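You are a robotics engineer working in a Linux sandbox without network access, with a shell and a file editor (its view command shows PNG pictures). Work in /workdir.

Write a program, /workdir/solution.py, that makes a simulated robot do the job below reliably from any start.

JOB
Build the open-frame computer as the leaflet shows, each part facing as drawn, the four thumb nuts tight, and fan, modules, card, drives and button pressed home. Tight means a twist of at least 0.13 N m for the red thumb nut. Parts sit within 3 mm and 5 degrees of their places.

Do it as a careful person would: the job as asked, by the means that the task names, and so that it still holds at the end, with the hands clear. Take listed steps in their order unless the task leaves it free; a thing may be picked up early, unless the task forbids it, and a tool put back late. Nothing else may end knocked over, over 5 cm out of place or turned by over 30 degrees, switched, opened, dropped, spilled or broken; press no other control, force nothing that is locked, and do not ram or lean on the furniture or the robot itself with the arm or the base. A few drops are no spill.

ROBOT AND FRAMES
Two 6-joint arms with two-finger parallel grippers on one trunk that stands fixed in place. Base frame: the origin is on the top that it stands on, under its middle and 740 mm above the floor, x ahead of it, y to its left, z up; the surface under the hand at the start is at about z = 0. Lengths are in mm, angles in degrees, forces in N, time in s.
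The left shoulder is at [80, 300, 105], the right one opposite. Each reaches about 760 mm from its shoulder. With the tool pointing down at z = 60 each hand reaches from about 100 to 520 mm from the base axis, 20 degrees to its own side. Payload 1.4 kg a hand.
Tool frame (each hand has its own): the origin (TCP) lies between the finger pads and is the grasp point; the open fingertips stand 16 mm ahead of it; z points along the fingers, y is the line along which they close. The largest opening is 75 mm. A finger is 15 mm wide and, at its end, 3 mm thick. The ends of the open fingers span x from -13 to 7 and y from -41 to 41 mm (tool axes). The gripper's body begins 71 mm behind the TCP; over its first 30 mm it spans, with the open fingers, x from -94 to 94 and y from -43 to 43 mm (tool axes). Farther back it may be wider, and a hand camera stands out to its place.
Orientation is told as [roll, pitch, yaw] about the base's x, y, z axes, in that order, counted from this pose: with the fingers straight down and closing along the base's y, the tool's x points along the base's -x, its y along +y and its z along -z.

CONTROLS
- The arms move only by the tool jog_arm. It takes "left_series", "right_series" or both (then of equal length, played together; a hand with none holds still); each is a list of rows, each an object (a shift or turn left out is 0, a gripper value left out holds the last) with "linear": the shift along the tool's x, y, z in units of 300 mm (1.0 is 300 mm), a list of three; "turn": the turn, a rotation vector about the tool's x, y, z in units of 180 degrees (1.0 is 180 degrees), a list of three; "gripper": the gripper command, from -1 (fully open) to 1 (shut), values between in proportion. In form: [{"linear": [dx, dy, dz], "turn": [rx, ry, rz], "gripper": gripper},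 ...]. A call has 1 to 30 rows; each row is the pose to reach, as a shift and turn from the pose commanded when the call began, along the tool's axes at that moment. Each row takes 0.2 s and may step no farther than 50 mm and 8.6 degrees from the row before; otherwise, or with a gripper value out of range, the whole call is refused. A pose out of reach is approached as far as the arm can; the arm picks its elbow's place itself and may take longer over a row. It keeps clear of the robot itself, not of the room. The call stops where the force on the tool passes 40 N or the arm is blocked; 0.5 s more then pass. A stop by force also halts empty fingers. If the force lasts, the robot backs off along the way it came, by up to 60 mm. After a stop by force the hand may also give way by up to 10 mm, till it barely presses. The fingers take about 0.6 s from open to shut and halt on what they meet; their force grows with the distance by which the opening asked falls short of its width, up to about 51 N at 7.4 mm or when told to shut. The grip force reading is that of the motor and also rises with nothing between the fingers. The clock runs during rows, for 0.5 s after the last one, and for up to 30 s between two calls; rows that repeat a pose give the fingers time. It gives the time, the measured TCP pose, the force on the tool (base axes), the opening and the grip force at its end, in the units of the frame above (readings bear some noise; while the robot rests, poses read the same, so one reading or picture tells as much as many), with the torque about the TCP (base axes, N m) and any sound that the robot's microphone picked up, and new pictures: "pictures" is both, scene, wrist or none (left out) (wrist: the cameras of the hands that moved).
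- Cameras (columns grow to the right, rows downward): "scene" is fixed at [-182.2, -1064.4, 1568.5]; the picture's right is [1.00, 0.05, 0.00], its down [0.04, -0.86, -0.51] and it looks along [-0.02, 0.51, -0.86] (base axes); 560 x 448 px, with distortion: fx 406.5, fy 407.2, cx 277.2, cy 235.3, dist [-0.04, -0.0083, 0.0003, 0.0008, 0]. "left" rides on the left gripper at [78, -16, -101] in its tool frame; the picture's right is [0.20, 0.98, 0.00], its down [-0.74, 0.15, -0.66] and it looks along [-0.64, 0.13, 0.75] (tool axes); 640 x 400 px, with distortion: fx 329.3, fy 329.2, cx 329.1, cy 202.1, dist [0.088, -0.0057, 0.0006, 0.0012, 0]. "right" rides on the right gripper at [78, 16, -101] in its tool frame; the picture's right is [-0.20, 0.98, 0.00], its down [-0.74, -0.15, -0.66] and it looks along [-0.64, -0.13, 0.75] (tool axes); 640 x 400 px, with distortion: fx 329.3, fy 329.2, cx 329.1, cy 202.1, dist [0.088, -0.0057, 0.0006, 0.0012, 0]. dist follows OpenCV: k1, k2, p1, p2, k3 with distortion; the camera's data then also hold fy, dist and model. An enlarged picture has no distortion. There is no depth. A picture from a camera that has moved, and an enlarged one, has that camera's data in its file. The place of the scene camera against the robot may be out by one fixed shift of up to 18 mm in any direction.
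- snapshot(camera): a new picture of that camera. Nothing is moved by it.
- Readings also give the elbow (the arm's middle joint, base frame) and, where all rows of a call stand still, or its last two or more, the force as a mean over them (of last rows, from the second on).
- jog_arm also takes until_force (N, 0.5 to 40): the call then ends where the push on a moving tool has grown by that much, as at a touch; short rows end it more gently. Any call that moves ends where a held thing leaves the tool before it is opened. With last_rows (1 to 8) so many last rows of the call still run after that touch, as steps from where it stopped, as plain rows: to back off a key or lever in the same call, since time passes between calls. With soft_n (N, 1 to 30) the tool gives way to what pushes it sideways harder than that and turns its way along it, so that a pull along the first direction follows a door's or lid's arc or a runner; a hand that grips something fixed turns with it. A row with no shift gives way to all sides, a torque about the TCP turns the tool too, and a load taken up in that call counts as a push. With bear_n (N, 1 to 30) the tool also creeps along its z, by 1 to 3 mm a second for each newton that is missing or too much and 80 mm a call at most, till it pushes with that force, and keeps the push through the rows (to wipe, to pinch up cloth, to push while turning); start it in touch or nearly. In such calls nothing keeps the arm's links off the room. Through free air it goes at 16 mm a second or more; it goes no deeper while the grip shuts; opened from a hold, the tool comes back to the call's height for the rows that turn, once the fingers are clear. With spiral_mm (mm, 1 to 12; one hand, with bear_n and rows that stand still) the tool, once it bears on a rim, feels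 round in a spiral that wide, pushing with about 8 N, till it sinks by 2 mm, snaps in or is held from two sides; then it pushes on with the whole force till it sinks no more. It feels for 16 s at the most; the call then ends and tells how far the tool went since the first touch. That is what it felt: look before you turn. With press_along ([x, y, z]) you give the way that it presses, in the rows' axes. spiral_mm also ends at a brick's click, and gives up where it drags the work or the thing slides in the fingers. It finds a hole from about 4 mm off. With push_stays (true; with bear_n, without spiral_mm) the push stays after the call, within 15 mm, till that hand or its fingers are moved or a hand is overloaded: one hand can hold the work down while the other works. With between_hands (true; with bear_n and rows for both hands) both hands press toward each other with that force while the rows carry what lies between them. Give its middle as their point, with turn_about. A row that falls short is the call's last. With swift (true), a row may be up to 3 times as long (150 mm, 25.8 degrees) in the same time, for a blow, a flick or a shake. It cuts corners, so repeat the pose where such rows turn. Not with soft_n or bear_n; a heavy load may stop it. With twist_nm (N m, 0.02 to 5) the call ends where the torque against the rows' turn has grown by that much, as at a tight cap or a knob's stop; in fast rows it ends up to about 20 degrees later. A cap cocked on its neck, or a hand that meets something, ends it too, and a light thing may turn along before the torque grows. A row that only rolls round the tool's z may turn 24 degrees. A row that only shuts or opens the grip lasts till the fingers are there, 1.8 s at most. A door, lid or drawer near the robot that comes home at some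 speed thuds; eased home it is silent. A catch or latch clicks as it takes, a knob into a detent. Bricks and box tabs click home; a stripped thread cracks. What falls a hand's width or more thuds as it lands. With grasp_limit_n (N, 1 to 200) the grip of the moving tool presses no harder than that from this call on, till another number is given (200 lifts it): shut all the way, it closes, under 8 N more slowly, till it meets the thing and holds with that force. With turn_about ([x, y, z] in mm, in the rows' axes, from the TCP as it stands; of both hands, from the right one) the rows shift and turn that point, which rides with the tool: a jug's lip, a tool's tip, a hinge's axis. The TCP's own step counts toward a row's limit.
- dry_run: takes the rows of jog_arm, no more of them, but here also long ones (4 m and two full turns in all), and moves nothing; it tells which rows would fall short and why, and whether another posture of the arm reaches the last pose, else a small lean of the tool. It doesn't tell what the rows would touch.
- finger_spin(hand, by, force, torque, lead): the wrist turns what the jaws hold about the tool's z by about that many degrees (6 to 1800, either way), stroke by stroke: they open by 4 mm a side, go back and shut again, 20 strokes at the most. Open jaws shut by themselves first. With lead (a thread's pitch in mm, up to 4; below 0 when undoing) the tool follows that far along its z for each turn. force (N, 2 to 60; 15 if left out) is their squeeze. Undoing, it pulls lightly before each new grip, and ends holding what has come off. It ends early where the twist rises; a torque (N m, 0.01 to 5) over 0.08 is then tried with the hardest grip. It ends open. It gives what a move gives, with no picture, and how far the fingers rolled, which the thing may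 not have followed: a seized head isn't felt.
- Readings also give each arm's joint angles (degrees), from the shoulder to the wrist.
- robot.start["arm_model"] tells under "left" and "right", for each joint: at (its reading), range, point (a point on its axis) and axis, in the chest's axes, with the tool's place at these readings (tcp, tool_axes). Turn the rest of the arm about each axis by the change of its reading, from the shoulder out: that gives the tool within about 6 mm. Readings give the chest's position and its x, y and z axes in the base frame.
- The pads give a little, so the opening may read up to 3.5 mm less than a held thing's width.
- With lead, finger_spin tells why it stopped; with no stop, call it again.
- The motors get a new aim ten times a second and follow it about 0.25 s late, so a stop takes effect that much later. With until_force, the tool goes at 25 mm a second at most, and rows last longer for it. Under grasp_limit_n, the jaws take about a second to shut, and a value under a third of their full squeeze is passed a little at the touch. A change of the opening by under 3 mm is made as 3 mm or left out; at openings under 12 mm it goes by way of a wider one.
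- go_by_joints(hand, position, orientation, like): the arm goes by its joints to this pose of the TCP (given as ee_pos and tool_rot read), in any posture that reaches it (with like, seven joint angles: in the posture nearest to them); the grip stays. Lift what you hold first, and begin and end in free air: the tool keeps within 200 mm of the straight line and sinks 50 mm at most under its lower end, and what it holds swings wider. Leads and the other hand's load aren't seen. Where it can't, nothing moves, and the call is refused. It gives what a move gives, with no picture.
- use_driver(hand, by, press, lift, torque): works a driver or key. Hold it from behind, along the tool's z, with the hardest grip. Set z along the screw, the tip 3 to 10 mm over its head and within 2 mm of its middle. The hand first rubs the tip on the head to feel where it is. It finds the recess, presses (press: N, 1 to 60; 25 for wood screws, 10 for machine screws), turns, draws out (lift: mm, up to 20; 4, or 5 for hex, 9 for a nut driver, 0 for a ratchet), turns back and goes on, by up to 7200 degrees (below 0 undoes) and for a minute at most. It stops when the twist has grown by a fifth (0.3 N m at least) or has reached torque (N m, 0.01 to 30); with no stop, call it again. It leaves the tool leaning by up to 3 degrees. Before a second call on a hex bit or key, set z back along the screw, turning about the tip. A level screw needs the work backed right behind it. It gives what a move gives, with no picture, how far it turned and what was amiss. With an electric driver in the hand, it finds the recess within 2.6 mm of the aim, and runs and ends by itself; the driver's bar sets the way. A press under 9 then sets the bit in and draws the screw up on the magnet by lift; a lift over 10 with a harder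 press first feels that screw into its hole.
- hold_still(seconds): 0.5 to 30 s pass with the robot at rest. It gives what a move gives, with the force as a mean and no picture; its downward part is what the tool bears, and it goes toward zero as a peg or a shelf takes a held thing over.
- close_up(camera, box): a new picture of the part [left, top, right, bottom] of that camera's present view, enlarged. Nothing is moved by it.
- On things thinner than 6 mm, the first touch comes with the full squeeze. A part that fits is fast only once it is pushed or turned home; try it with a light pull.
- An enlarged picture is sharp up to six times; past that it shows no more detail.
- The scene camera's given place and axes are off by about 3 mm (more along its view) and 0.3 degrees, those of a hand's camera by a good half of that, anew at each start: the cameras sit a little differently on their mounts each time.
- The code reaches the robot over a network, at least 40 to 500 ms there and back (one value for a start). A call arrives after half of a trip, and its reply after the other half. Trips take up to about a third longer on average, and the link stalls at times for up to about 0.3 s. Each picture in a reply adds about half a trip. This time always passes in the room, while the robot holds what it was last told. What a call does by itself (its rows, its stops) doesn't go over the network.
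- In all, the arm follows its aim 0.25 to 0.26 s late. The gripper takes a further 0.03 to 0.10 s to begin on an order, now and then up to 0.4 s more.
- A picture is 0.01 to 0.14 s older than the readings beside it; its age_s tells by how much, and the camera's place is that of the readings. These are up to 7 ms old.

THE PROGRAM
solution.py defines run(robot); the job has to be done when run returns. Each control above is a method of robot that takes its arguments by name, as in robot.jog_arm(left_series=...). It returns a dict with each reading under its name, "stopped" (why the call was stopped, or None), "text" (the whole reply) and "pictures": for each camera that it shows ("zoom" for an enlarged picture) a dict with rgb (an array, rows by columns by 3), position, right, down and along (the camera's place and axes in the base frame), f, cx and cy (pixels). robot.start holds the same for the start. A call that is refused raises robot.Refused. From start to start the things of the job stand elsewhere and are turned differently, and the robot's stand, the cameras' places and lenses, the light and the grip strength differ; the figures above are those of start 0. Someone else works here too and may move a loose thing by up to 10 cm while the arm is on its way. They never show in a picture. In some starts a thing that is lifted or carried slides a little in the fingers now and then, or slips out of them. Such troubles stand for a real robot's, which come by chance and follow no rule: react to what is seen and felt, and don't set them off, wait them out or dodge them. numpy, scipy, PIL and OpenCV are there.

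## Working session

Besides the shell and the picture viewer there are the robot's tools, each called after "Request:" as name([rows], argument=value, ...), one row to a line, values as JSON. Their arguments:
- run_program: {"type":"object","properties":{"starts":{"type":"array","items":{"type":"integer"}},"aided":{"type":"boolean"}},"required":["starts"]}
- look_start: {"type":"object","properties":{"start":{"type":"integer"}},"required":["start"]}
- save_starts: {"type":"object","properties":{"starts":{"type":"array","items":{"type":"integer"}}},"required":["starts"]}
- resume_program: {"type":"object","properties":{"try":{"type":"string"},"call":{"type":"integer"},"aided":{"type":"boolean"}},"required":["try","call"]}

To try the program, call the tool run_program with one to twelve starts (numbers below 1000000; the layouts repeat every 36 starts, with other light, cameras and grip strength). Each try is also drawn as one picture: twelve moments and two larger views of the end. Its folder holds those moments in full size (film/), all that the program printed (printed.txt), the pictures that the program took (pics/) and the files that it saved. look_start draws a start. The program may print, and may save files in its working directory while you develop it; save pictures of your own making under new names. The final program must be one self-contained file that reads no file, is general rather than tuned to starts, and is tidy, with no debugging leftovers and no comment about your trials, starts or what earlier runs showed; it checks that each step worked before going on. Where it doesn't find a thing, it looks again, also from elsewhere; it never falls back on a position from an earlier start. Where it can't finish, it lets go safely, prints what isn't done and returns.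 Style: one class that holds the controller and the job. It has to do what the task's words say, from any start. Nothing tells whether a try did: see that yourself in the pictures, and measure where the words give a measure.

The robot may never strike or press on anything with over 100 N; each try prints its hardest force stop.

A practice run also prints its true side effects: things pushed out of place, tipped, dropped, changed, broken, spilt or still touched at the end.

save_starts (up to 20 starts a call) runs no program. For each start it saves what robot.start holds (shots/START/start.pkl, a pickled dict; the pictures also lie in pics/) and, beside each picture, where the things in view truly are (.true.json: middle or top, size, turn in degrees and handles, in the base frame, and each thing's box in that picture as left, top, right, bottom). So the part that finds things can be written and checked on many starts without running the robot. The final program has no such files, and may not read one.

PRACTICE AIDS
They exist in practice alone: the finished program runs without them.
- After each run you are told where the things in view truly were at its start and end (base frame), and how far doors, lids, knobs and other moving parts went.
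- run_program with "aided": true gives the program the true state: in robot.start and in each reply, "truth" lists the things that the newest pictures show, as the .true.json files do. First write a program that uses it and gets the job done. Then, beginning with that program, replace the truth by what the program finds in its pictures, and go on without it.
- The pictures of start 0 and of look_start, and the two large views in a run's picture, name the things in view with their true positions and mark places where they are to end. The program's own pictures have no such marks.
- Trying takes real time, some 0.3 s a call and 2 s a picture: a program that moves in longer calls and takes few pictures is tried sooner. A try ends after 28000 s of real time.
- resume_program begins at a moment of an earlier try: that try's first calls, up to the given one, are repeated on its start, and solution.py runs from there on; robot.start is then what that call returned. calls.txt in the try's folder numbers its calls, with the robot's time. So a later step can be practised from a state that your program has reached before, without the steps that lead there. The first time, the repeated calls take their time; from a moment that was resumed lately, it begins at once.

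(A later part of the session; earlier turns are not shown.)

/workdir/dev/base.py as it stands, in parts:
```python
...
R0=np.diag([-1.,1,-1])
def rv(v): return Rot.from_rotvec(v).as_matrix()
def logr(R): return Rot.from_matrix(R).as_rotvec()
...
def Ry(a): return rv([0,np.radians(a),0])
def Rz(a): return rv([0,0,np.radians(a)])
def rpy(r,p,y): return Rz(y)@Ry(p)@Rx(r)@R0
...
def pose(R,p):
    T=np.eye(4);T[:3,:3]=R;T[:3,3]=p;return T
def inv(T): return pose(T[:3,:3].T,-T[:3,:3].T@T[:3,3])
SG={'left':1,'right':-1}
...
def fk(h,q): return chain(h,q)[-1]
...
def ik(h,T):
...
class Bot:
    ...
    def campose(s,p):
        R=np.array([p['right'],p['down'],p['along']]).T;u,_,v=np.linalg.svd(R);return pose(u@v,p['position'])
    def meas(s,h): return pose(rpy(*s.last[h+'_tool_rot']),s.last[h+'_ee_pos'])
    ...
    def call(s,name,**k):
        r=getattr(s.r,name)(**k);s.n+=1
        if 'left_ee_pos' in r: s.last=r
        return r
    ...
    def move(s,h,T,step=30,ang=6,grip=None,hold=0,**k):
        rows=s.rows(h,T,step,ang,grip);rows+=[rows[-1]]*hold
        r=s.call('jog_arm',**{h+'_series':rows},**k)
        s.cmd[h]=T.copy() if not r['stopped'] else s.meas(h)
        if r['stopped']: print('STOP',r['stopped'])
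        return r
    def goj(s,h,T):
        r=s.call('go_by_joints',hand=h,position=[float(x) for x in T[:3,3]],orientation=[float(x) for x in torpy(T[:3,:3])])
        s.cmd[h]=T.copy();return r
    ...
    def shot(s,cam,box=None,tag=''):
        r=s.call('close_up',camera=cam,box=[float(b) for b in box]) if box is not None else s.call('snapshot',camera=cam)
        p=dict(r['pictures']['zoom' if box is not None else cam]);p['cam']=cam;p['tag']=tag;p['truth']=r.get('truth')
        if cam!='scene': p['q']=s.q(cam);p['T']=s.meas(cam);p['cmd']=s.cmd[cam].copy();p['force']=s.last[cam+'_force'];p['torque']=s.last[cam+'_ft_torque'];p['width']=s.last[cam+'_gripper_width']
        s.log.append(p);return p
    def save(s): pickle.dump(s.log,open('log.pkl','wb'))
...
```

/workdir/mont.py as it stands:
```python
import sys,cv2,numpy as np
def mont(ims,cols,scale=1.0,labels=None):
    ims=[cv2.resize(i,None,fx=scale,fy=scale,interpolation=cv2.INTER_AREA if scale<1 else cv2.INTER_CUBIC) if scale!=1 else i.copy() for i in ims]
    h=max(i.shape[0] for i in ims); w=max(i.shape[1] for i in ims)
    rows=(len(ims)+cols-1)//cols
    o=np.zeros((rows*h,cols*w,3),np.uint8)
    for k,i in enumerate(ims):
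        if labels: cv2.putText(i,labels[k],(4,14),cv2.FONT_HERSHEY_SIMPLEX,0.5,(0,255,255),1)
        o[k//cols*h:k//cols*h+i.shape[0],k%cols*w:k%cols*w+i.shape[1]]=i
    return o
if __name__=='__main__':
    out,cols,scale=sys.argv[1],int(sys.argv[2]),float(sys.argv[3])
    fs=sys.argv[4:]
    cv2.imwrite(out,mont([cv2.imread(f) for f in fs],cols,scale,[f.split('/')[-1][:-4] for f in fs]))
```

View /tmp/m.png

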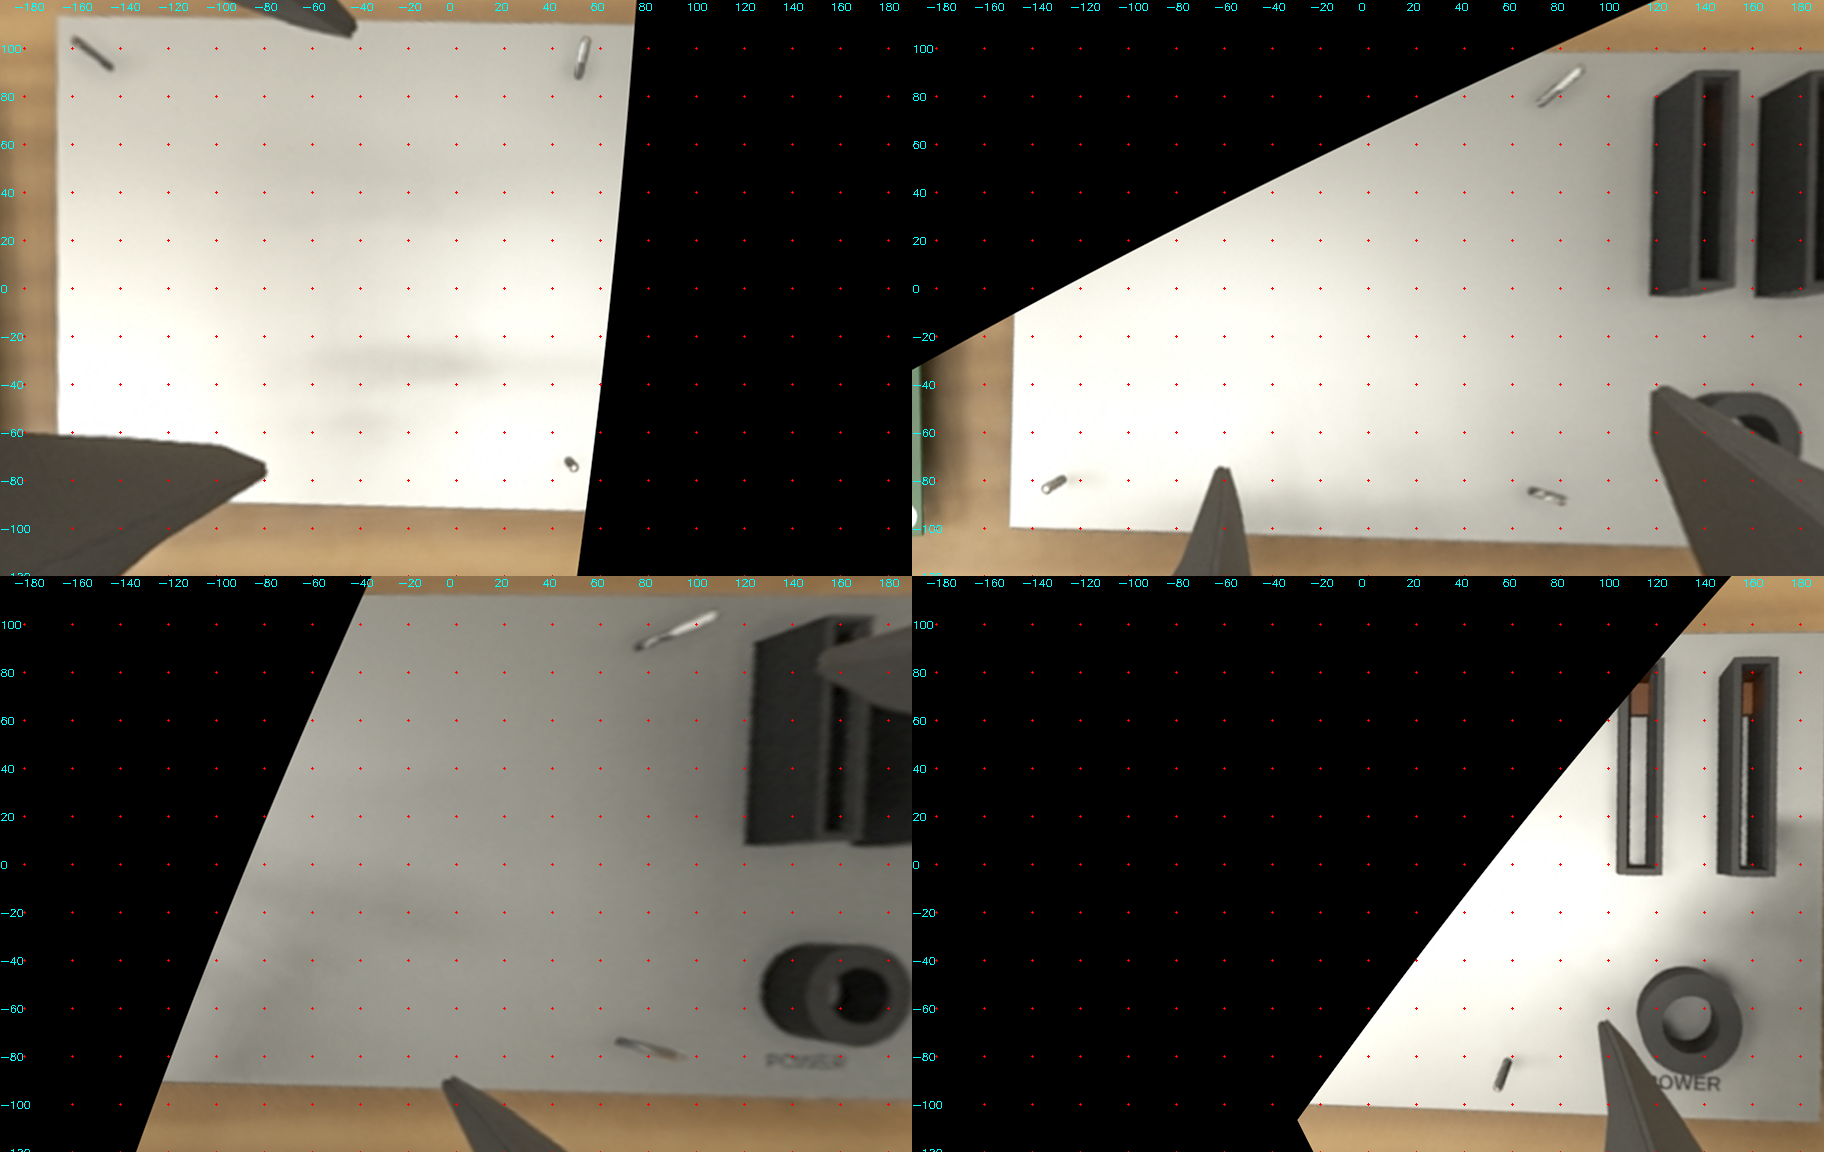

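```bash
cd /workdir/dev; cat > vis.py <<'E'
from base import *
COL=dict(wood=(165,115,65),pcb=(32,105,56),black=(42,42,42),hole=(14,14,14),blue=(45,85,160),cream=(215,205,180),yellow=(225,185,50),
 plate=(172,172,170),white=(215,212,200),red=(165,25,15),purple=(95,50,140),drive=(35,85,150),orange=(215,115,45),green=(65,160,70),
 grey=(108,108,108),teal=(30,75,85),steel=(150,150,150),ring=(200,200,190),label=(190,190,180),finger=(50,50,50),fins=(135,135,130))
def prism(poly,z0,z1,col,w=1.,T=None,r=None):
    return dict(poly=np.array(poly,float),z=(z0,z1),col=col,w=w,T=np.eye(4) if T is None else T,r=r)
def box(x0,x1,y0,y1,z0,z1,col,w=1.,T=None): return prism([(x0,y0),(x1,y0),(x1,y1),(x0,y1)],z0,z1,col,w,T)
def cbox(x,y,sx,sy,z0,z1,col,w=1.,T=None): return box(x-sx/2,x+sx/2,y-sy/2,y+sy/2,z0,z1,col,w,T)
def cyl(x,y,r,z0,z1,col,w=1.,T=None):
    a=np.arange(16)*np.pi/8
    return prism(np.c_[x+r*1.01*np.cos(a),y+r*1.01*np.sin(a)],z0,z1,col,w,T,(x,y,r))
def build(solids,step=1.5):
    """planes for ray casting and points on all edges"""
    N=[];D=[];st=[];E=[];S=[]
    for k,s in enumerate(solids):
        P=s['poly'];z0,z1=s['z'];R=s['T'][:3,:3];t=s['T'][:3,3]
        e=np.roll(P,-1,0)-P;ln=np.linalg.norm(e,axis=1);e=e/ln[:,None]
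        n=np.r_[np.c_[e[:,1],-e[:,0],0*ln],[[0,0,1],[0,0,-1]]];d=np.r_[(n[:-2,:2]*P).sum(1),z1,-z0]
        st.append(sum(len(x) for x in D));n=n@R.T;N.append(n);D.append(d+n@t)
        if not s['w']: continue
        def add(p,tg):
            E.append(np.c_[p@R.T+t,np.broadcast_to(tg,p.shape)@R.T,np.full(len(p),k),np.full(len(p),s['w'])])
        def ticks(L):
            m=max(int(L/step+.37),1);return (np.arange(m)+.5)/m*L
        levels=[z1] if z1-z0<.3 else [z0,z1]
        if s['r']:
            x,y,r=s['r'];m=max(int(6.3*r/step),16);a=np.arange(m)*2*np.pi/m
            for z in levels: add(np.c_[x+r*np.cos(a),y+r*np.sin(a),z+0*a],np.c_[-np.sin(a),np.cos(a),0*a])
            if len(levels)>1:
                for z in z0+ticks(z1-z0):
                    for sg in(-1,1): S.append([*(R@[x,y,z]+t),*R[:,2],k,s['w'],sg*r])
        else:
            for i in range(len(P)):
                u=ticks(ln[i])
                for z in levels: add(np.c_[P[i]+u[:,None]*e[i],z+0*u],np.r_[e[i],0])
                if len(levels)>1:
                    u=ticks(z1-z0);add(np.c_[P[i]+0*u[:,None],z0+u],np.array([0,0,1.]))
    V=np.concatenate([np.c_[np.r_[s['poly'],s['poly']],np.repeat(s['z'],len(s['poly']))]@s['T'][:3,:3].T+s['T'][:3,3] for s in solids])
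    E=np.concatenate(E) if E else np.zeros((0,8))
    E=np.r_[np.c_[E,np.zeros(len(E))],np.array(S).reshape(-1,9)]
    lo,hi=V.min(0),V.max(0)
    return dict(N=np.concatenate(N).astype(np.float32),D=np.concatenate(D).astype(np.float32),st=np.array(st),sid=np.concatenate([[k]*len(d) for k,d in enumerate(D)]),
        col=np.array([COL[s['col']] for s in solids],float),shiny=np.array([s['col']=='steel' for s in solids]),E=E,mid=(lo+hi)/2,rad=np.linalg.norm(hi-lo)/2,lo=lo,hi=hi,solids=solids)
def cast(scene,o,dirs):
    """scene: list of (shape, pose). nearest hit: range, id, colour, shiny"""
    n=len(dirs);tb=np.full(n,1e5);ids=np.full(n,-1);col=np.tile(np.array(COL['wood'],float),(n,1));sh=np.zeros(n,bool)
    for j,(m,T) in enumerate(scene):
        R=T[:3,:3];ol=R.T@(o-T[:3,3]);dl=dirs@R;c=m['mid']-ol;al=dl@c
        k=np.flatnonzero((c@c-al*al<m['rad']**2)&(al>-m['rad']))
        if not len(k): continue
        den=dl[k].astype(np.float32)@m['N'].T;den[den==0]=1e-9
        t=(m['D']-m['N']@ol.astype(np.float32))/den
        ti=np.where(den<0,t,-1e6);tin=np.maximum.reduceat(ti,m['st'],1);tout=np.minimum.reduceat(np.where(den>0,t,1e6),m['st'],1)
        tin[(tin>tout)|(tin<0)]=1e6
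        s=tin.argmin(1);tt=tin[np.arange(len(k)),s];g=tt<tb[k]
        k,s,tt=k[g],s[g],tt[g]
        f=np.where(m['sid']==s[:,None],ti[g],-1e7).argmax(1)
        up=m['N'][f]@R[2]
        tb[k]=tt;ids[k]=j*1000+s;col[k]=m['col'][s]*(.6+.4*np.clip(up,-.5,1))[:,None];sh[k]=m['shiny'][s]
    return tb,ids,col,sh
class View:
    def __init__(s,p):
        s.p=p;s.f=p['f'];s.c=np.array([p['cx'],p['cy']]);im=p['rgb']
        if 'dist' in p:
            K=np.array([[p['f'],0,p['cx']],[0,p['fy'],p['cy']],[0,0,1]]);K2=K.copy();K2[1,1]=p['f']
            im=cv2.undistort(im,K,np.array(p['dist']),None,K2)
            ok=cv2.undistort(np.full(im.shape[:2],255,np.uint8),K,np.array(p['dist']),None,K2)>250
        else: ok=np.ones(im.shape[:2],bool)
        s.rgb=im;s.ok=ok;s.im={};s.h,s.w=ok.shape
        R=np.array([p['right'],p['down'],p['along']]).T;u,_,v=np.linalg.svd(R);s.C0=pose(u@v,p['position'])
    def blur(s,sg):
        if sg not in s.im: s.im[sg]=cv2.GaussianBlur(s.rgb.astype(np.float32),(0,0),sg)
        return s.im[sg]
    def proj(s,Xc): return s.f*Xc[...,:2]/Xc[...,2:]+s.c
    def rays(s,uv):
        d=np.c_[(uv-s.c)/s.f,np.ones(len(uv))];return d/np.linalg.norm(d,axis=1)[:,None]
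def edge_points(m,M,idx=None):
    """points and tangents in the camera frame; M: part in camera"""
    E=m['E'] if idx is None else m['E'][idx]
    X=E[:,:3]@M[:3,:3].T+M[:3,3];t=E[:,3:6]@M[:3,:3].T
    k=E[:,8]!=0
    if k.any():
        v=X[k]-t[k]*(X[k]*t[k]).sum(1)[:,None];d=np.linalg.norm(v,axis=1)[:,None]+1e-6;v/=d;r=E[k,8:9];q=np.clip(r/d,-.9,.9)
        X[k]+=r*(np.cross(t[k],v)*np.sqrt(1-q*q)-q*v)
    return X,t
CH=np.array([[1/3,1/3,1/3],[1.1,-1.1,0],[.55,.55,-1.1]])
def visible(v,C,m,T,others,nmax=450,gap=3.5):
    M=inv(C)@T;X,t=edge_points(m,M)
    z=np.maximum(X[:,2:],1);u=v.f*X[:,:2]/z+v.c
    tg=t[:,:2]-X[:,:2]*t[:,2:]/z;l=np.linalg.norm(tg,axis=1)
    k=np.flatnonzero((X[:,2]>15)&(u[:,0]>2)&(u[:,1]>2)&(u[:,0]<v.w-3)&(u[:,1]<v.h-3)&(l>.15))
    if len(k)>3*nmax: k=k[np.linspace(0,len(k)-1,3*nmax).astype(int)]
    u=u[k];n=np.c_[-tg[k,1],tg[k,0]]/l[k,None];rg=np.linalg.norm(X[k],axis=1)
    eps=max(1.,v.f/600)
    d=v.rays(np.r_[u-eps*n,u+eps*n,u])@C[:3,:3].T
    tb,ids,col,sh=cast([(m,T)]+others,C[:3,3],d)
    tb,ids,col,sh=tb.reshape(3,-1),ids.reshape(3,-1),col.reshape(3,-1,3),sh.reshape(3,-1)
    own=m['E'][k,6]
    de=(np.log(col[1]+10)-np.log(col[0]+10))@CH.T
    g=(tb[2]>rg-.8)&((ids[0]==own)|(ids[1]==own))&(np.linalg.norm(de,axis=1)>.12)
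    g=np.flatnonzero(g)
    if len(g):
        cell=np.c_[np.floor(u[g]/gap),np.round(np.abs(n[g,0])*2)].astype(int)
        g=g[np.sort(np.unique(cell,axis=0,return_index=True)[1])]
    if len(g)>nmax: g=g[np.linspace(0,len(g)-1,nmax).astype(int)]
    return dict(idx=k[g],u=u[g],n=n[g],de=de[g],loose=(sh[0]|sh[1])[g],same=(ids[0]==ids[1])[g],w=m['E'][k[g],7],X=X[k[g]])
def peaks(v,e,R,sg,K=4):
    """strongest edges along each normal that look like the expected one"""
    st=max(.5,sg*.6);off=np.arange(-np.ceil(R/st)-2,np.ceil(R/st)+3)*st;im=v.blur(sg)
    P=e['u'][:,None]+off[None,:,None]*e['n'][:,None];tg=np.c_[-e['n'][:,1],e['n'][:,0]][:,None]*max(1.5,sg*1.5)
    pr=sum(cv2.remap(im,*(P+a*tg).astype(np.float32).transpose(2,0,1),cv2.INTER_LINEAR,borderMode=cv2.BORDER_REPLICATE) for a in(-1,0,1))/3
    g=(pr[:,2:]-pr[:,:-2]);h=int(np.ceil(1.6*max(sg,.9)/st));pp=np.pad(pr,((0,0),(h,h),(0,0)),'edge')
    lg=np.log(pp+10);dl=(lg[:,2*h:]-lg[:,:-2*h])[:,1:-1]@CH.T
    mag=np.linalg.norm(g,axis=2);dm=np.linalg.norm(dl,axis=2)+1e-6
    en=np.linalg.norm(e['de'],axis=1)[:,None];cs=(dl*e['de'][:,None]).sum(2)/dm/en
    chroma=np.linalg.norm(e['de'][:,1:],axis=1)[:,None]
    cc=(dl[...,1:]*e['de'][:,None,1:]).sum(2)/(chroma+1e-6)
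    like=np.clip((cs-.1)/.7,0,1)
    like=np.where(chroma>.3,np.maximum(like*np.clip(.3+cc/(.25*chroma+1e-6),.15,1),np.clip(cc/(.45*chroma+1e-6),0,.9)),like)
    like=np.where(e['loose'][:,None],np.maximum(like,.6),np.where(e['same'][:,None],np.maximum(like,.25*(np.abs(cs)>.7)),like))
    s0=np.where(e['loose'][:,None],.15,np.clip(.25*en,.1,.3))
    q=like*dm*dm/(dm*dm+s0*s0)
    pk=np.zeros(mag.shape,bool);pk[:,1:-1]=(mag[:,1:-1]>mag[:,:-2])&(mag[:,1:-1]>=mag[:,2:])&(mag[:,1:-1]>1.5*st)
    Pi=np.round(P[:,1:-1]).astype(int);ins=(Pi[...,0]>0)&(Pi[...,1]>0)&(Pi[...,0]<v.w-1)&(Pi[...,1]<v.h-1)
    q=q*pk*ins
    j=np.argsort(-q*(1-.3*np.abs(off[1:-1])/R),axis=1)[:,:K];i=np.arange(len(j))[:,None];jc=np.clip(j,1,mag.shape[1]-2)
    a,b,c=mag[i,jc-1],mag[i,jc],mag[i,jc+1]
    sub=np.clip(.5*(a-c)/np.minimum(a-2*b+c,-1e-6),-.5,.5)
    return off[1:-1][j]+sub*st,q[i,j]
def jac(v,e,C,T):
    """normal shift in px for a small motion of the part: shift (mm), turn (rad) about its origin, in world axes"""
    X=e['X'];z=X[:,2:];g=v.f/z*np.c_[e['n'],-(e['n']*X[:,:2]/z).sum(1)]@C[:3,:3].T
    return np.c_[g,np.cross(X@C[:3,:3].T+C[:3,3]-T[:3,3],g)]
def nudge(T,d): return pose(rv(d[3:])@T[:3,:3],T[:3,3]+d[:3])
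def diff(A,B): return np.r_[A[:3,3]-B[:3,3],logr(A[:3,:3]@B[:3,:3].T)]
def fit(v,C,m,T0,cov,others=(),tries=1500,start=None,rng=np.random.default_rng(0)):
    T=T0 if start is None else start;others=list(others);Pi=np.linalg.inv(cov);cur=cov;fine=max(.7,min(v.f/900,1.5))
    for it in range(6):
        e=visible(v,C,m,T,others,300 if it<2 else 500)
        if len(e['u'])<8: return None
        J=jac(v,e,C,T);spread=np.sqrt(np.percentile(((J@cur)*J).sum(1),85))
        R=np.clip(2.8*spread,4*fine,70);sg=fine if R<14*fine else fine*2
        off,q=peaks(v,e,R,sg,4 if R<15 else 7);d0=diff(T,T0);w=e['w'];k=min(1.,120/w.sum())
        if spread>1.2*fine:
            sc=max(spread/5,1.2*fine);H=rng.standard_normal((tries,6))@np.linalg.cholesky(cur).T*1.2;H[0]=0
            grid=np.linspace(-R,R,61);tab=(q[:,None]*np.exp(-.5*((grid[None,:,None]-off[:,None])/sc)**2)).max(2)*w[:,None];tab[:,0]=tab[:,-1]=0
            S=tab[np.arange(len(w)),np.clip(np.round((H@J.T+R)*30/R),0,60).astype(int)].sum(1)*k-.25*(((H+d0)@Pi)*(H+d0)).sum(1)
            H=H[np.argsort(-S)[:12]];scales=np.geomspace(sc*1.3,max(fine,sc/3),8)
        else: H=np.zeros((1,6));scales=np.geomspace(1.8*fine,.7*fine,6)
        for sc in scales:
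            r=off[None]-(H@J.T)[...,None];a=q*np.exp(-.5*(r/sc)**2);tot=a.sum(2)
            ww=w*k*tot/(tot+.15)/sc**2;res=(a*r).sum(2)/(tot+1e-9)
            A=np.einsum('hn,ni,nj->hij',ww,J,J)
            H=H+np.linalg.solve(A+Pi,((ww*res)@J-(H+d0)@Pi)[...,None])[...,0]
        S=(a.max(2)*w).sum(1)*k-.25*(((H+d0)@Pi)*(H+d0)).sum(1);b=S.argmax()
        T=nudge(T,H[b]);info=A[b]
        done=len(H)==1 and np.abs(J@H[b]).max()<1.5*fine
        cur=np.linalg.inv(Pi+info/(30 if len(H)>1 else 5))
        if done: break
    hit=(q*np.exp(-.5*((off-(J@H[b])[:,None])/(1.2*fine))**2)).max(1)
    return dict(T=T,info=info,score=(hit*w).sum()/w.sum(),n=w.sum(),e=e,hit=hit,res=res[b],ww=ww[b],J=J,step=H[b],chi=diff(T,T0)@Pi@diff(T,T0))
def draw(v,C,items,others=(),s=2,base=None):
    o=cv2.resize((255*(v.rgb[...,::-1]/255.)**.75).astype(np.uint8),None,fx=s,fy=s,interpolation=cv2.INTER_CUBIC) if base is None else base
    for m,T in items:
        e=visible(v,C,m,T,[x for x in list(items)+list(others) if x[1] is not T],1500,2.5)
        if not len(e['u']): continue
        off,q=peaks(v,e,3,.8);good=(q*(np.abs(off)<1.2)).max(1)>.3
        for u,g in zip(e['u'],good): cv2.circle(o,tuple(np.round(((u+.5)*s-.5)*8).astype(int)),6,(0,255,255) if g else (255,0,255),-1,cv2.LINE_AA,3)
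    return o
def campose_cov(C,T,sp,sr):
    r=T[:3,3]-C[:3,3];A=np.eye(6);A[:3,3:]=-np.array([[0,-r[2],r[1]],[r[2],0,-r[0]],[-r[1],r[0],0]])
    return A@np.diag([sp**2]*3+[np.radians(sr)**2]*3)@A.T
E
cat > models.py <<'E'
from vis import *
e=.03
def board(p):
    s=[cbox(0,0,203,p.W,-1.6,0,'pcb')]
    for a in(-1,1):
        for b in(-1,1): s+=[cyl(a*p.hx,b*p.hy,p.hr,0,e,'ring',2),cyl(a*p.hx,b*p.hy,p.hi,0,2*e,'steel',1)]
    for y in(p.r1,p.r2): s+=[cbox(p.rx,y,p.rl,p.rw,0,p.rh,'black'),cbox(p.rx,y,p.rl-5,p.rs,p.rh,p.rh+e,'hole',.3)]
    s+=[cbox(p.ex,p.ey,p.ew,p.el,0,p.eh,'blue'),cbox(p.ex,p.ey,p.es,p.el-6,p.eh,p.eh+e,'hole',.5)]
    s+=[cbox(p.sx,p.sy,p.sw,p.sw,0,p.sh,'cream')]
    s+=[prism([(p.tx,p.ty),(p.tx+p.tl,p.ty),(p.tx,p.ty+p.tl)],0,e,'yellow')]
    for a in(-1,1): s+=[cyl(p.px+a*p.pd,p.py,4.2,0,p.ph,'steel',0),cyl(p.px+a*p.pd,p.py,p.pr,p.ph,p.pt,'steel',1)]
    for k in range(4): s+=[cyl(p.cx-k*p.cd,p.cy,3,0,p.ch,'steel',0),cyl(p.cx-k*p.cd,p.cy,p.cr,p.ch,p.ch+e,'ring',.5)]
    s+=[box(-10.5,54.5,41.5,58.5,0,20,'black',0)]
    for x0,x1,h in((-47,-29,p.i1),(-25,-4,p.i2),(2,23,p.i3),(30,48,p.i4)): s+=[box(x0,x1,63,85,0,h,'steel',0)]
    return s
def frame(p):
    s=[cbox(0,0,p.L,p.W,p.z-p.t,p.z,'plate')]
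    for a in(-1,1):
        for b in(-1,1): s+=[cyl(p.bx+a*p.hx,p.by+b*p.hy,p.sr,p.z,p.st,'steel',2)]
    for x in(p.x1,p.x2): s+=[cbox(x,p.dy,p.dw,p.dl,p.z,p.dh,'black'),cbox(x,p.dy,p.iw,p.il,p.dh,p.dh+e,'hole',.5)]
    s+=[cyl(p.kx,p.ky,p.kr,p.z,p.kh,'black'),cyl(p.kx,p.ky,p.ki,p.kh,p.kh+e,'hole',.5)]
    return s
P0=dict(board=dict(W=170,hx=94.3,hy=77.3,hr=5,hi=2.5,r1=-61.5,r2=-41,rx=15.8,rl=141,rw=7,rh=7,rs=2,ex=-70,ey=14,ew=7.5,el=92.5,eh=10,es=2,sx=22,sy=8,sw=45,sh=3.5,tx=-9,ty=-23,tl=10,
  px=22,pd=55,py=8,ph=12,pr=2,pt=26,cx=-22,cd=8,cy=48,ch=7.5,cr=2.8,i1=25,i2=30,i3=30,i4=16),
 frame=dict(L=336,W=196,z=12,t=4,bx=-52,by=0,hx=94.3,hy=77.3,sr=2,st=46,x1=98,x2=138,dy=39,dw=15,dl=79,dh=38,iw=8,il=71,kx=118,ky=-58,kr=19,ki=10,kh=28))
class NS:
    def __init__(s,d): s.__dict__.update(d)
def make(name,P): return build(globals()[name](NS(P)))
def fingers(width):
    s=[]
    for sg in(-1,1):
        T=pose(np.array([[1,0,0],[0,0,-sg],[0,sg,0.]]),[0,0,0])
        pl=np.array([(-4,16),(-40,-75),(14,-75),(4,16)],float)*[1,sg]
        s.append(prism(pl if sg>0 else pl[::-1],-width/2-9,-width/2+1,'finger',0,T))
        pl=np.array([(-12,-15),(-60,-75),(14,-75),(8,-15)],float)*[1,sg]
        s.append(prism(pl if sg>0 else pl[::-1],-width/2-26,-width/2+1,'finger',0,T))
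    s.append(box(-94,12,-55,55,-120,-66,'finger',0))
    return build(s)
E
cat > t1.py <<'E'
from models import *
import sys;sys.path.insert(0,'..')
from mont import mont
L=pickle.load(open('../runs/006_start4/log.pkl','rb'))
ims=[]
for name,T,ids in(('board',pose(Rz(-92),[265,454,21.6]),[34,36,39,42,47,48]),('frame',pose(Rz(-94),[260,148,0]),[52,54,64,66,68,70])):
  m=make(name,P0[name])
  for i in ids:
    v=View(L[i]);C=v.C0;oth=[(fingers(75),L[i]['T'])];t=time.time()
    r=fit(v,C,m,T,campose_cov(C,T,5,2.5),oth)
    print(i,round(time.time()-t,2),round(r['score'],2),round(r['chi'],1),diff(C,T@inv(r['T'])@C)*[1,1,1,57.3,57.3,57.3])
    ims.append(draw(v,C,[(m,r['T'])],oth,1))
cv2.imwrite('/tmp/m.png',mont(ims,3))
E
python3 t1.py
```

```text
34 0.58 0.4 2.4 [-5.65  1.54 -0.46  2.5   0.19 -0.05]
36 0.47 0.54 7.1 [-3.75  9.61  4.04  3.46 -0.86 -1.1 ]
39 0.47 0.43 2.9 [-4.26  5.69 -0.17  1.24 -1.96 -0.62]
42 0.47 0.48 3.1 [-6.82  1.32  2.45  1.02 -1.93 -0.87]
47 0.5 0.43 4.4 [-8.61  1.43 -0.87  2.63 -0.96 -1.03]
48 0.46 0.43 5.1 [-8.43 -0.18  4.39  2.86 -0.57  0.03]
52 0.14 0.68 3.5 [-6.42 -0.4   3.44 -0.76 -2.34 -1.32]
54 0.29 0.45 2.5 [-2.62  2.47 -0.42 -2.62 -2.   -1.07]
64 0.29 0.52 3.5 [-0.46  3.36 -2.35 -4.1   0.85 -0.67]
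66 0.28 0.52 3.5 [ 7.27  0.59  2.63 -2.43 -0.42 -0.84]
68 0.31 0.41 1.8 [ 1.02 -1.69  1.27 -2.73  1.25 -0.59]
70 0.3 0.41 5.3 [ 5.2  -2.03 -4.85 -4.44 -0.04 -1.3 ]
```

View /tmp/m.png

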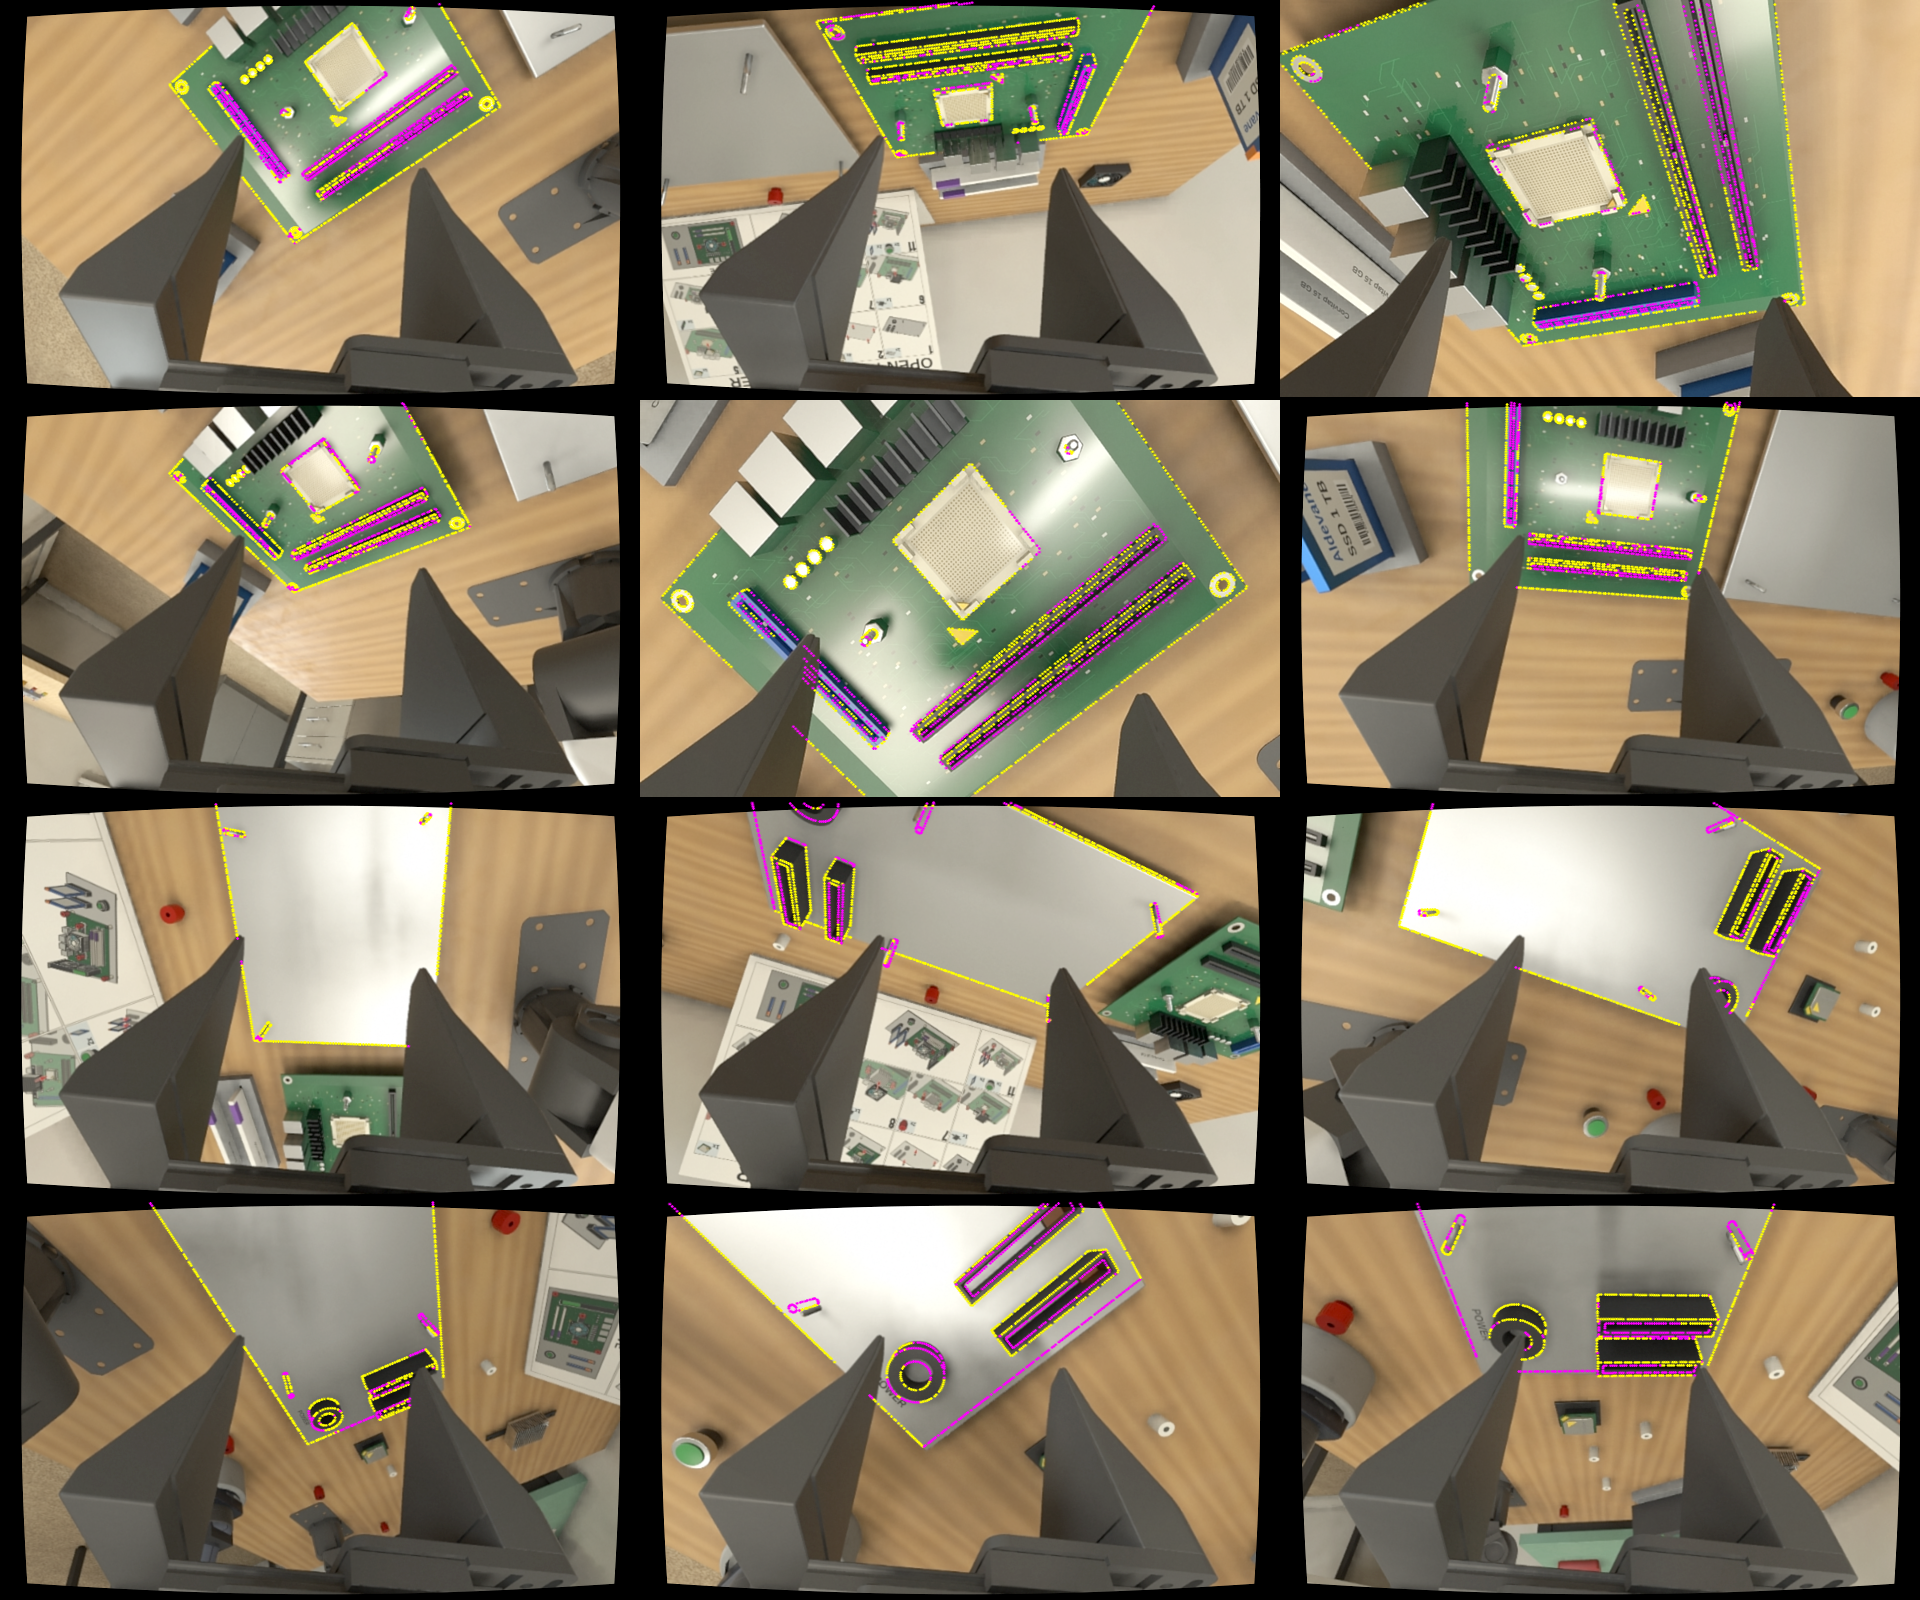

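```bash
cd /workdir/dev; python3 - <<'E'
import re
s=open('vis.py').read()
s=s.replace("""            im=cv2.undistort(im,K,np.array(p['dist']),None,K2)
            ok=cv2.undistort(np.full(im.shape[:2],255,np.uint8),K,np.array(p['dist']),None,K2)>250
""","""            s.f=K2[0,0]=K2[1,1]=p['f']*1.125;s.c=s.c*1.125-[20,6];K2[:2,2]=s.c
            mx,my=cv2.initUndistortRectifyMap(K,np.array(p['dist']),None,K2,(680,438),cv2.CV_32FC1)
            ok=(mx>0)&(my>0)&(mx<639)&(my<399);im=cv2.remap(im,mx,my,cv2.INTER_CUBIC,borderMode=cv2.BORDER_REPLICATE)
""")
s=s.replace("""    if len(k)>3*nmax:""","""    k=k[v.ok[u[k,1].astype(int),u[k,0].astype(int)]]
    if len(k)>3*nmax:""")
open('vis.py','w').write(s)
E
cat > calib.py <<'E'
from models import *
import models,sys,json,os
sys.path.insert(0,'..')
from mont import mont
def loadP():
    P=json.load(open('P.json')) if os.path.exists('P.json') else {}
    return {n:{**models.P0[n],**{k:v for k,v in P.get(n,{}).items() if k in models.P0[n]}} for n in models.P0}
def saveP(name,p):
    P=json.load(open('P.json')) if os.path.exists('P.json') else {};P[name]={k:round(float(v),3) for k,v in p.items()};json.dump(P,open('P.json','w'))
def calib(name,P,items,fixed=(),scales=(3,2,1.5,1,.7,.5,.35,.25,.2),sp=5,sr=2.5,sd=2,refit=3):
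    """items: dicts v,C,T0,oth,[cov]; scales in mm"""
    P=dict(P);keys=[k for k in P if k not in fixed];Pstart=dict(P)
    for it,sc in enumerate(scales):
        m=make(name,P);ms=[make(name,{**P,k:P[k]+1e-3}) for k in keys];n=len(keys)
        H=np.eye(n)/sd**2;g=np.array([Pstart[k]-P[k] for k in keys])/sd**2;st=[]
        for a in items:
            v,C=a['v'],a['C'];cov=a.get('cov',campose_cov(C,a['T0'],sp,sr))
            if 'T' not in a or (it and it<=refit and it%2==0):
                r=fit(v,C,m,a['T0'],cov,a['oth'],3000)
                if r is None: a['T']=a['T0']
                else: a['T']=r['T']
            T=a['T'];e=visible(v,C,m,T,a['oth'],1200,2.5)
            if len(e['u'])<5: continue
            J=jac(v,e,C,T);M=inv(C)@T;px=np.maximum(sc*v.f/e['X'][:,2:],.6)
            off,q=peaks(v,e,max(3*px.max(),3),max(.7,min(v.f/900,1.5)),6);w=q*np.exp(-.5*(off/px)**2);tot=w.sum(1);res=(w*off).sum(1)/(tot+1e-9);ww=e['w']*tot/(tot+.1)/px[:,0]**2
            u0=v.proj(edge_points(m,M,e['idx'])[0])
            D=np.stack([((v.proj(edge_points(x,M,e['idx'])[0])-u0)*e['n']).sum(1)*1e3 if len(x['E'])==len(m['E']) else 0*res for x in ms],1)
            Pi=np.linalg.inv(cov);A=(J.T*ww)@J+Pi;B=(J.T*ww)@D;b=(J.T*ww)@res-Pi@diff(T,a['T0']);Ai=np.linalg.inv(A)
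            H+=(D.T*ww)@D-B.T@Ai@B;g+=(D.T*ww)@res-B.T@Ai@b;st.append((a,Ai,B,b));a['score']=w.max(1).mean()
        d=np.linalg.solve(H,g)*1.3
        for a,Ai,B,b in st: a['T']=nudge(a['T'],Ai@(b-B@d))
        for k,x in zip(keys,d): P[k]+=x
        print(sc,'score',np.round(np.mean([a.get('score',0) for a in items]),3),'step',np.abs(d).max().round(2),flush=True)
    print(name,{k:round(float(P[k]),2) for k in P})
    return P
def item(p,T,oth=()):
    v=View(p);return dict(v=v,C=v.C0,T0=T,oth=[(fingers(p['width']),p['T'])]+list(oth),p=p)
def sheet(name,P,items,cols=3,s=1,f='/tmp/m.png'):
    m=make(name,P);cv2.imwrite(f,mont([draw(a['v'],a['C'],[(m,a['T'])],a['oth'],2) for a in items],cols,s/2))
E
cat > t2.py <<'E'
from calib import *
L=pickle.load(open('../runs/006_start4/log.pkl','rb'))
P=loadP()
it=[item(L[i],pose(Rz(-92),[265,454,21.6])) for i in range(34,52)]
p=calib('board',{**P['board'],'rw':6,'ew':6.5,'r1':-62,'r2':-42},it,fixed=['i1','i2','i3','i4'],scales=(1.5,1,1,.7,.7,.5,.5,.35,.25,.2,.2))
saveP('board',p);sheet('board',p,[it[k] for k in(3,7,13)],3,1,'/tmp/m1.png')
it=[item(L[i],pose(Rz(-94),[260,148,0])) for i in range(52,76)]
p=calib('frame',{**P['frame'],'hx':p['hx'],'hy':p['hy'],'x1':96,'x2':136},it,fixed=['L','st'],scales=(3,3,2,2,1.5,1,1,.7,.7,.5,.5,.35,.25,.2,.2),refit=6)
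saveP('frame',p);sheet('frame',p,[it[k] for k in(3,17,19)],3,1,'/tmp/m2.png')
cv2.imwrite('/tmp/m.png',np.vstack([cv2.imread('/tmp/m1.png'),cv2.imread('/tmp/m2.png')]))
E
time python3 t2.py | grep -v score
```

```text
board {'W': 170.04, 'hx': 94.21, 'hy': 77.18, 'hr': 4.93, 'hi': 2.61, 'r1': -62.1, 'r2': -42.06, 'rx': 16.01, 'rl': 140.63, 'rw': 8.5, 'rh': 7.17, 'rs': 4.01, 'ex': -69.21, 'ey': 14.04, 'ew': 9.15, 'el': 91.62, 'eh': 9.87, 'es': 0.53, 'sx': 22.01, 'sy': 8.01, 'sw': 45.08, 'sh': 2.78, 'tx': -9.25, 'ty': -23.2, 'tl': 10.64, 'px': 21.89, 'pd': 55.25, 'py': 8.39, 'ph': 10.3, 'pr': 1.2, 'pt': 26.14, 'cx': -22.22, 'cd': 8.01, 'cy': 48.04, 'ch': 7.49, 'cr': 2.69, 'i1': 25.0, 'i2': 30.0, 'i3': 30.0, 'i4': 16.0}
frame {'L': 336.0, 'W': 195.23, 'z': 18.27, 't': 5.6, 'bx': -51.83, 'by': 0.17, 'hx': 94.53, 'hy': 77.2, 'sr': 1.58, 'st': 46.0, 'x1': 93.68, 'x2': 133.92, 'dy': 40.41, 'dw': 15.66, 'dl': 78.73, 'dh': 42.32, 'iw': 10.49, 'il': 73.84, 'kx': 113.83, 'ky': -55.17, 'kr': 19.01, 'ki': 10.64, 'kh': 34.42}
real	1m35.540s
user	2m56.510s
sys	0m5.817s
```

View /tmp/m.png

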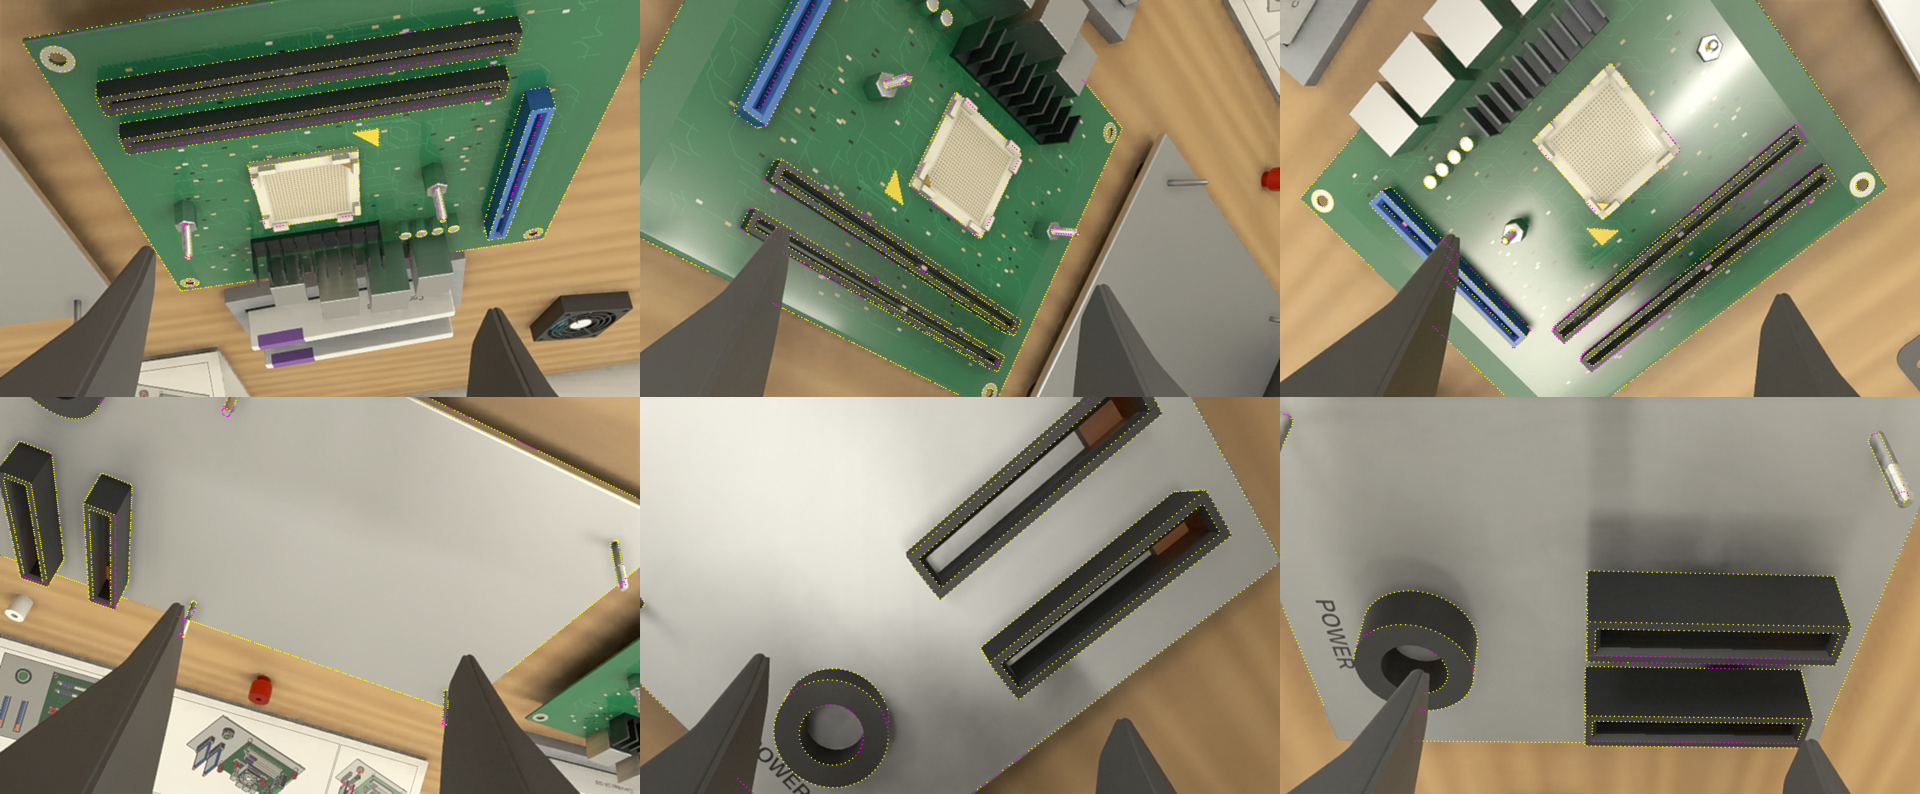

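```bash
cd /workdir; cat > solution.py <<'E'
import sys; sys.path.insert(0,'/workdir/dev')
from base import *
def run(robot):
    b=Bot(robot);rng=np.random.default_rng(1)
    tr={t['name']:t for t in robot.start['truth']}
    X=np.array(tr['green motherboard']['centre'],float)
    park={h:pose(Rz(SG[h]*50)@Ry(-25)@R0,[260,520*SG[h],230]) for h in SG}
    for h in SG: b.goj(h,park[h])
    for h in SG:
        n=0
        while n<22:
            R=rv(np.r_[rng.uniform(-.6,.6,2),0]*rng.uniform(0,1))@rpy(0,0,rng.uniform(-180,180))
            ray=np.array([rng.uniform(-.2,.2),rng.uniform(-.4,-.2),1]);d=R@b.camT[h][:3,:3]@ray/np.linalg.norm(ray)
            p=X+np.r_[rng.uniform(-40,40,2),0]-d*rng.uniform(150,300)-R@b.camT[h][:3,3]
            T=pose(R,p)
            if p[2]<100 or p[0]>400 or p[1]>X[1]+90 and p[2]<150 or np.hypot(p[0],p[1])<200 or np.hypot(p[0]-60,p[1]-300*SG[h])<170 or ik(h,T)[1]<8: continue
            up=b.cmd[h].copy()
            try: b.goj(h,T)
            except robot.Refused as e: continue
            n+=1;b.shot(h,tag='a')
            if n%7==0:
                q=ik(h,T)[0]
                for sg in(1,-1):
                    b.move(h,fk(h,q+sg*np.array([4,-4,-4,4,6,7])));b.move(h,T);b.shot(h,tag='h')
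                b.call('hold_still',seconds=5);b.shot(h,tag='w')
        b.goj(h,park[h])
    b.save()
E
```

```text
(no output)
```

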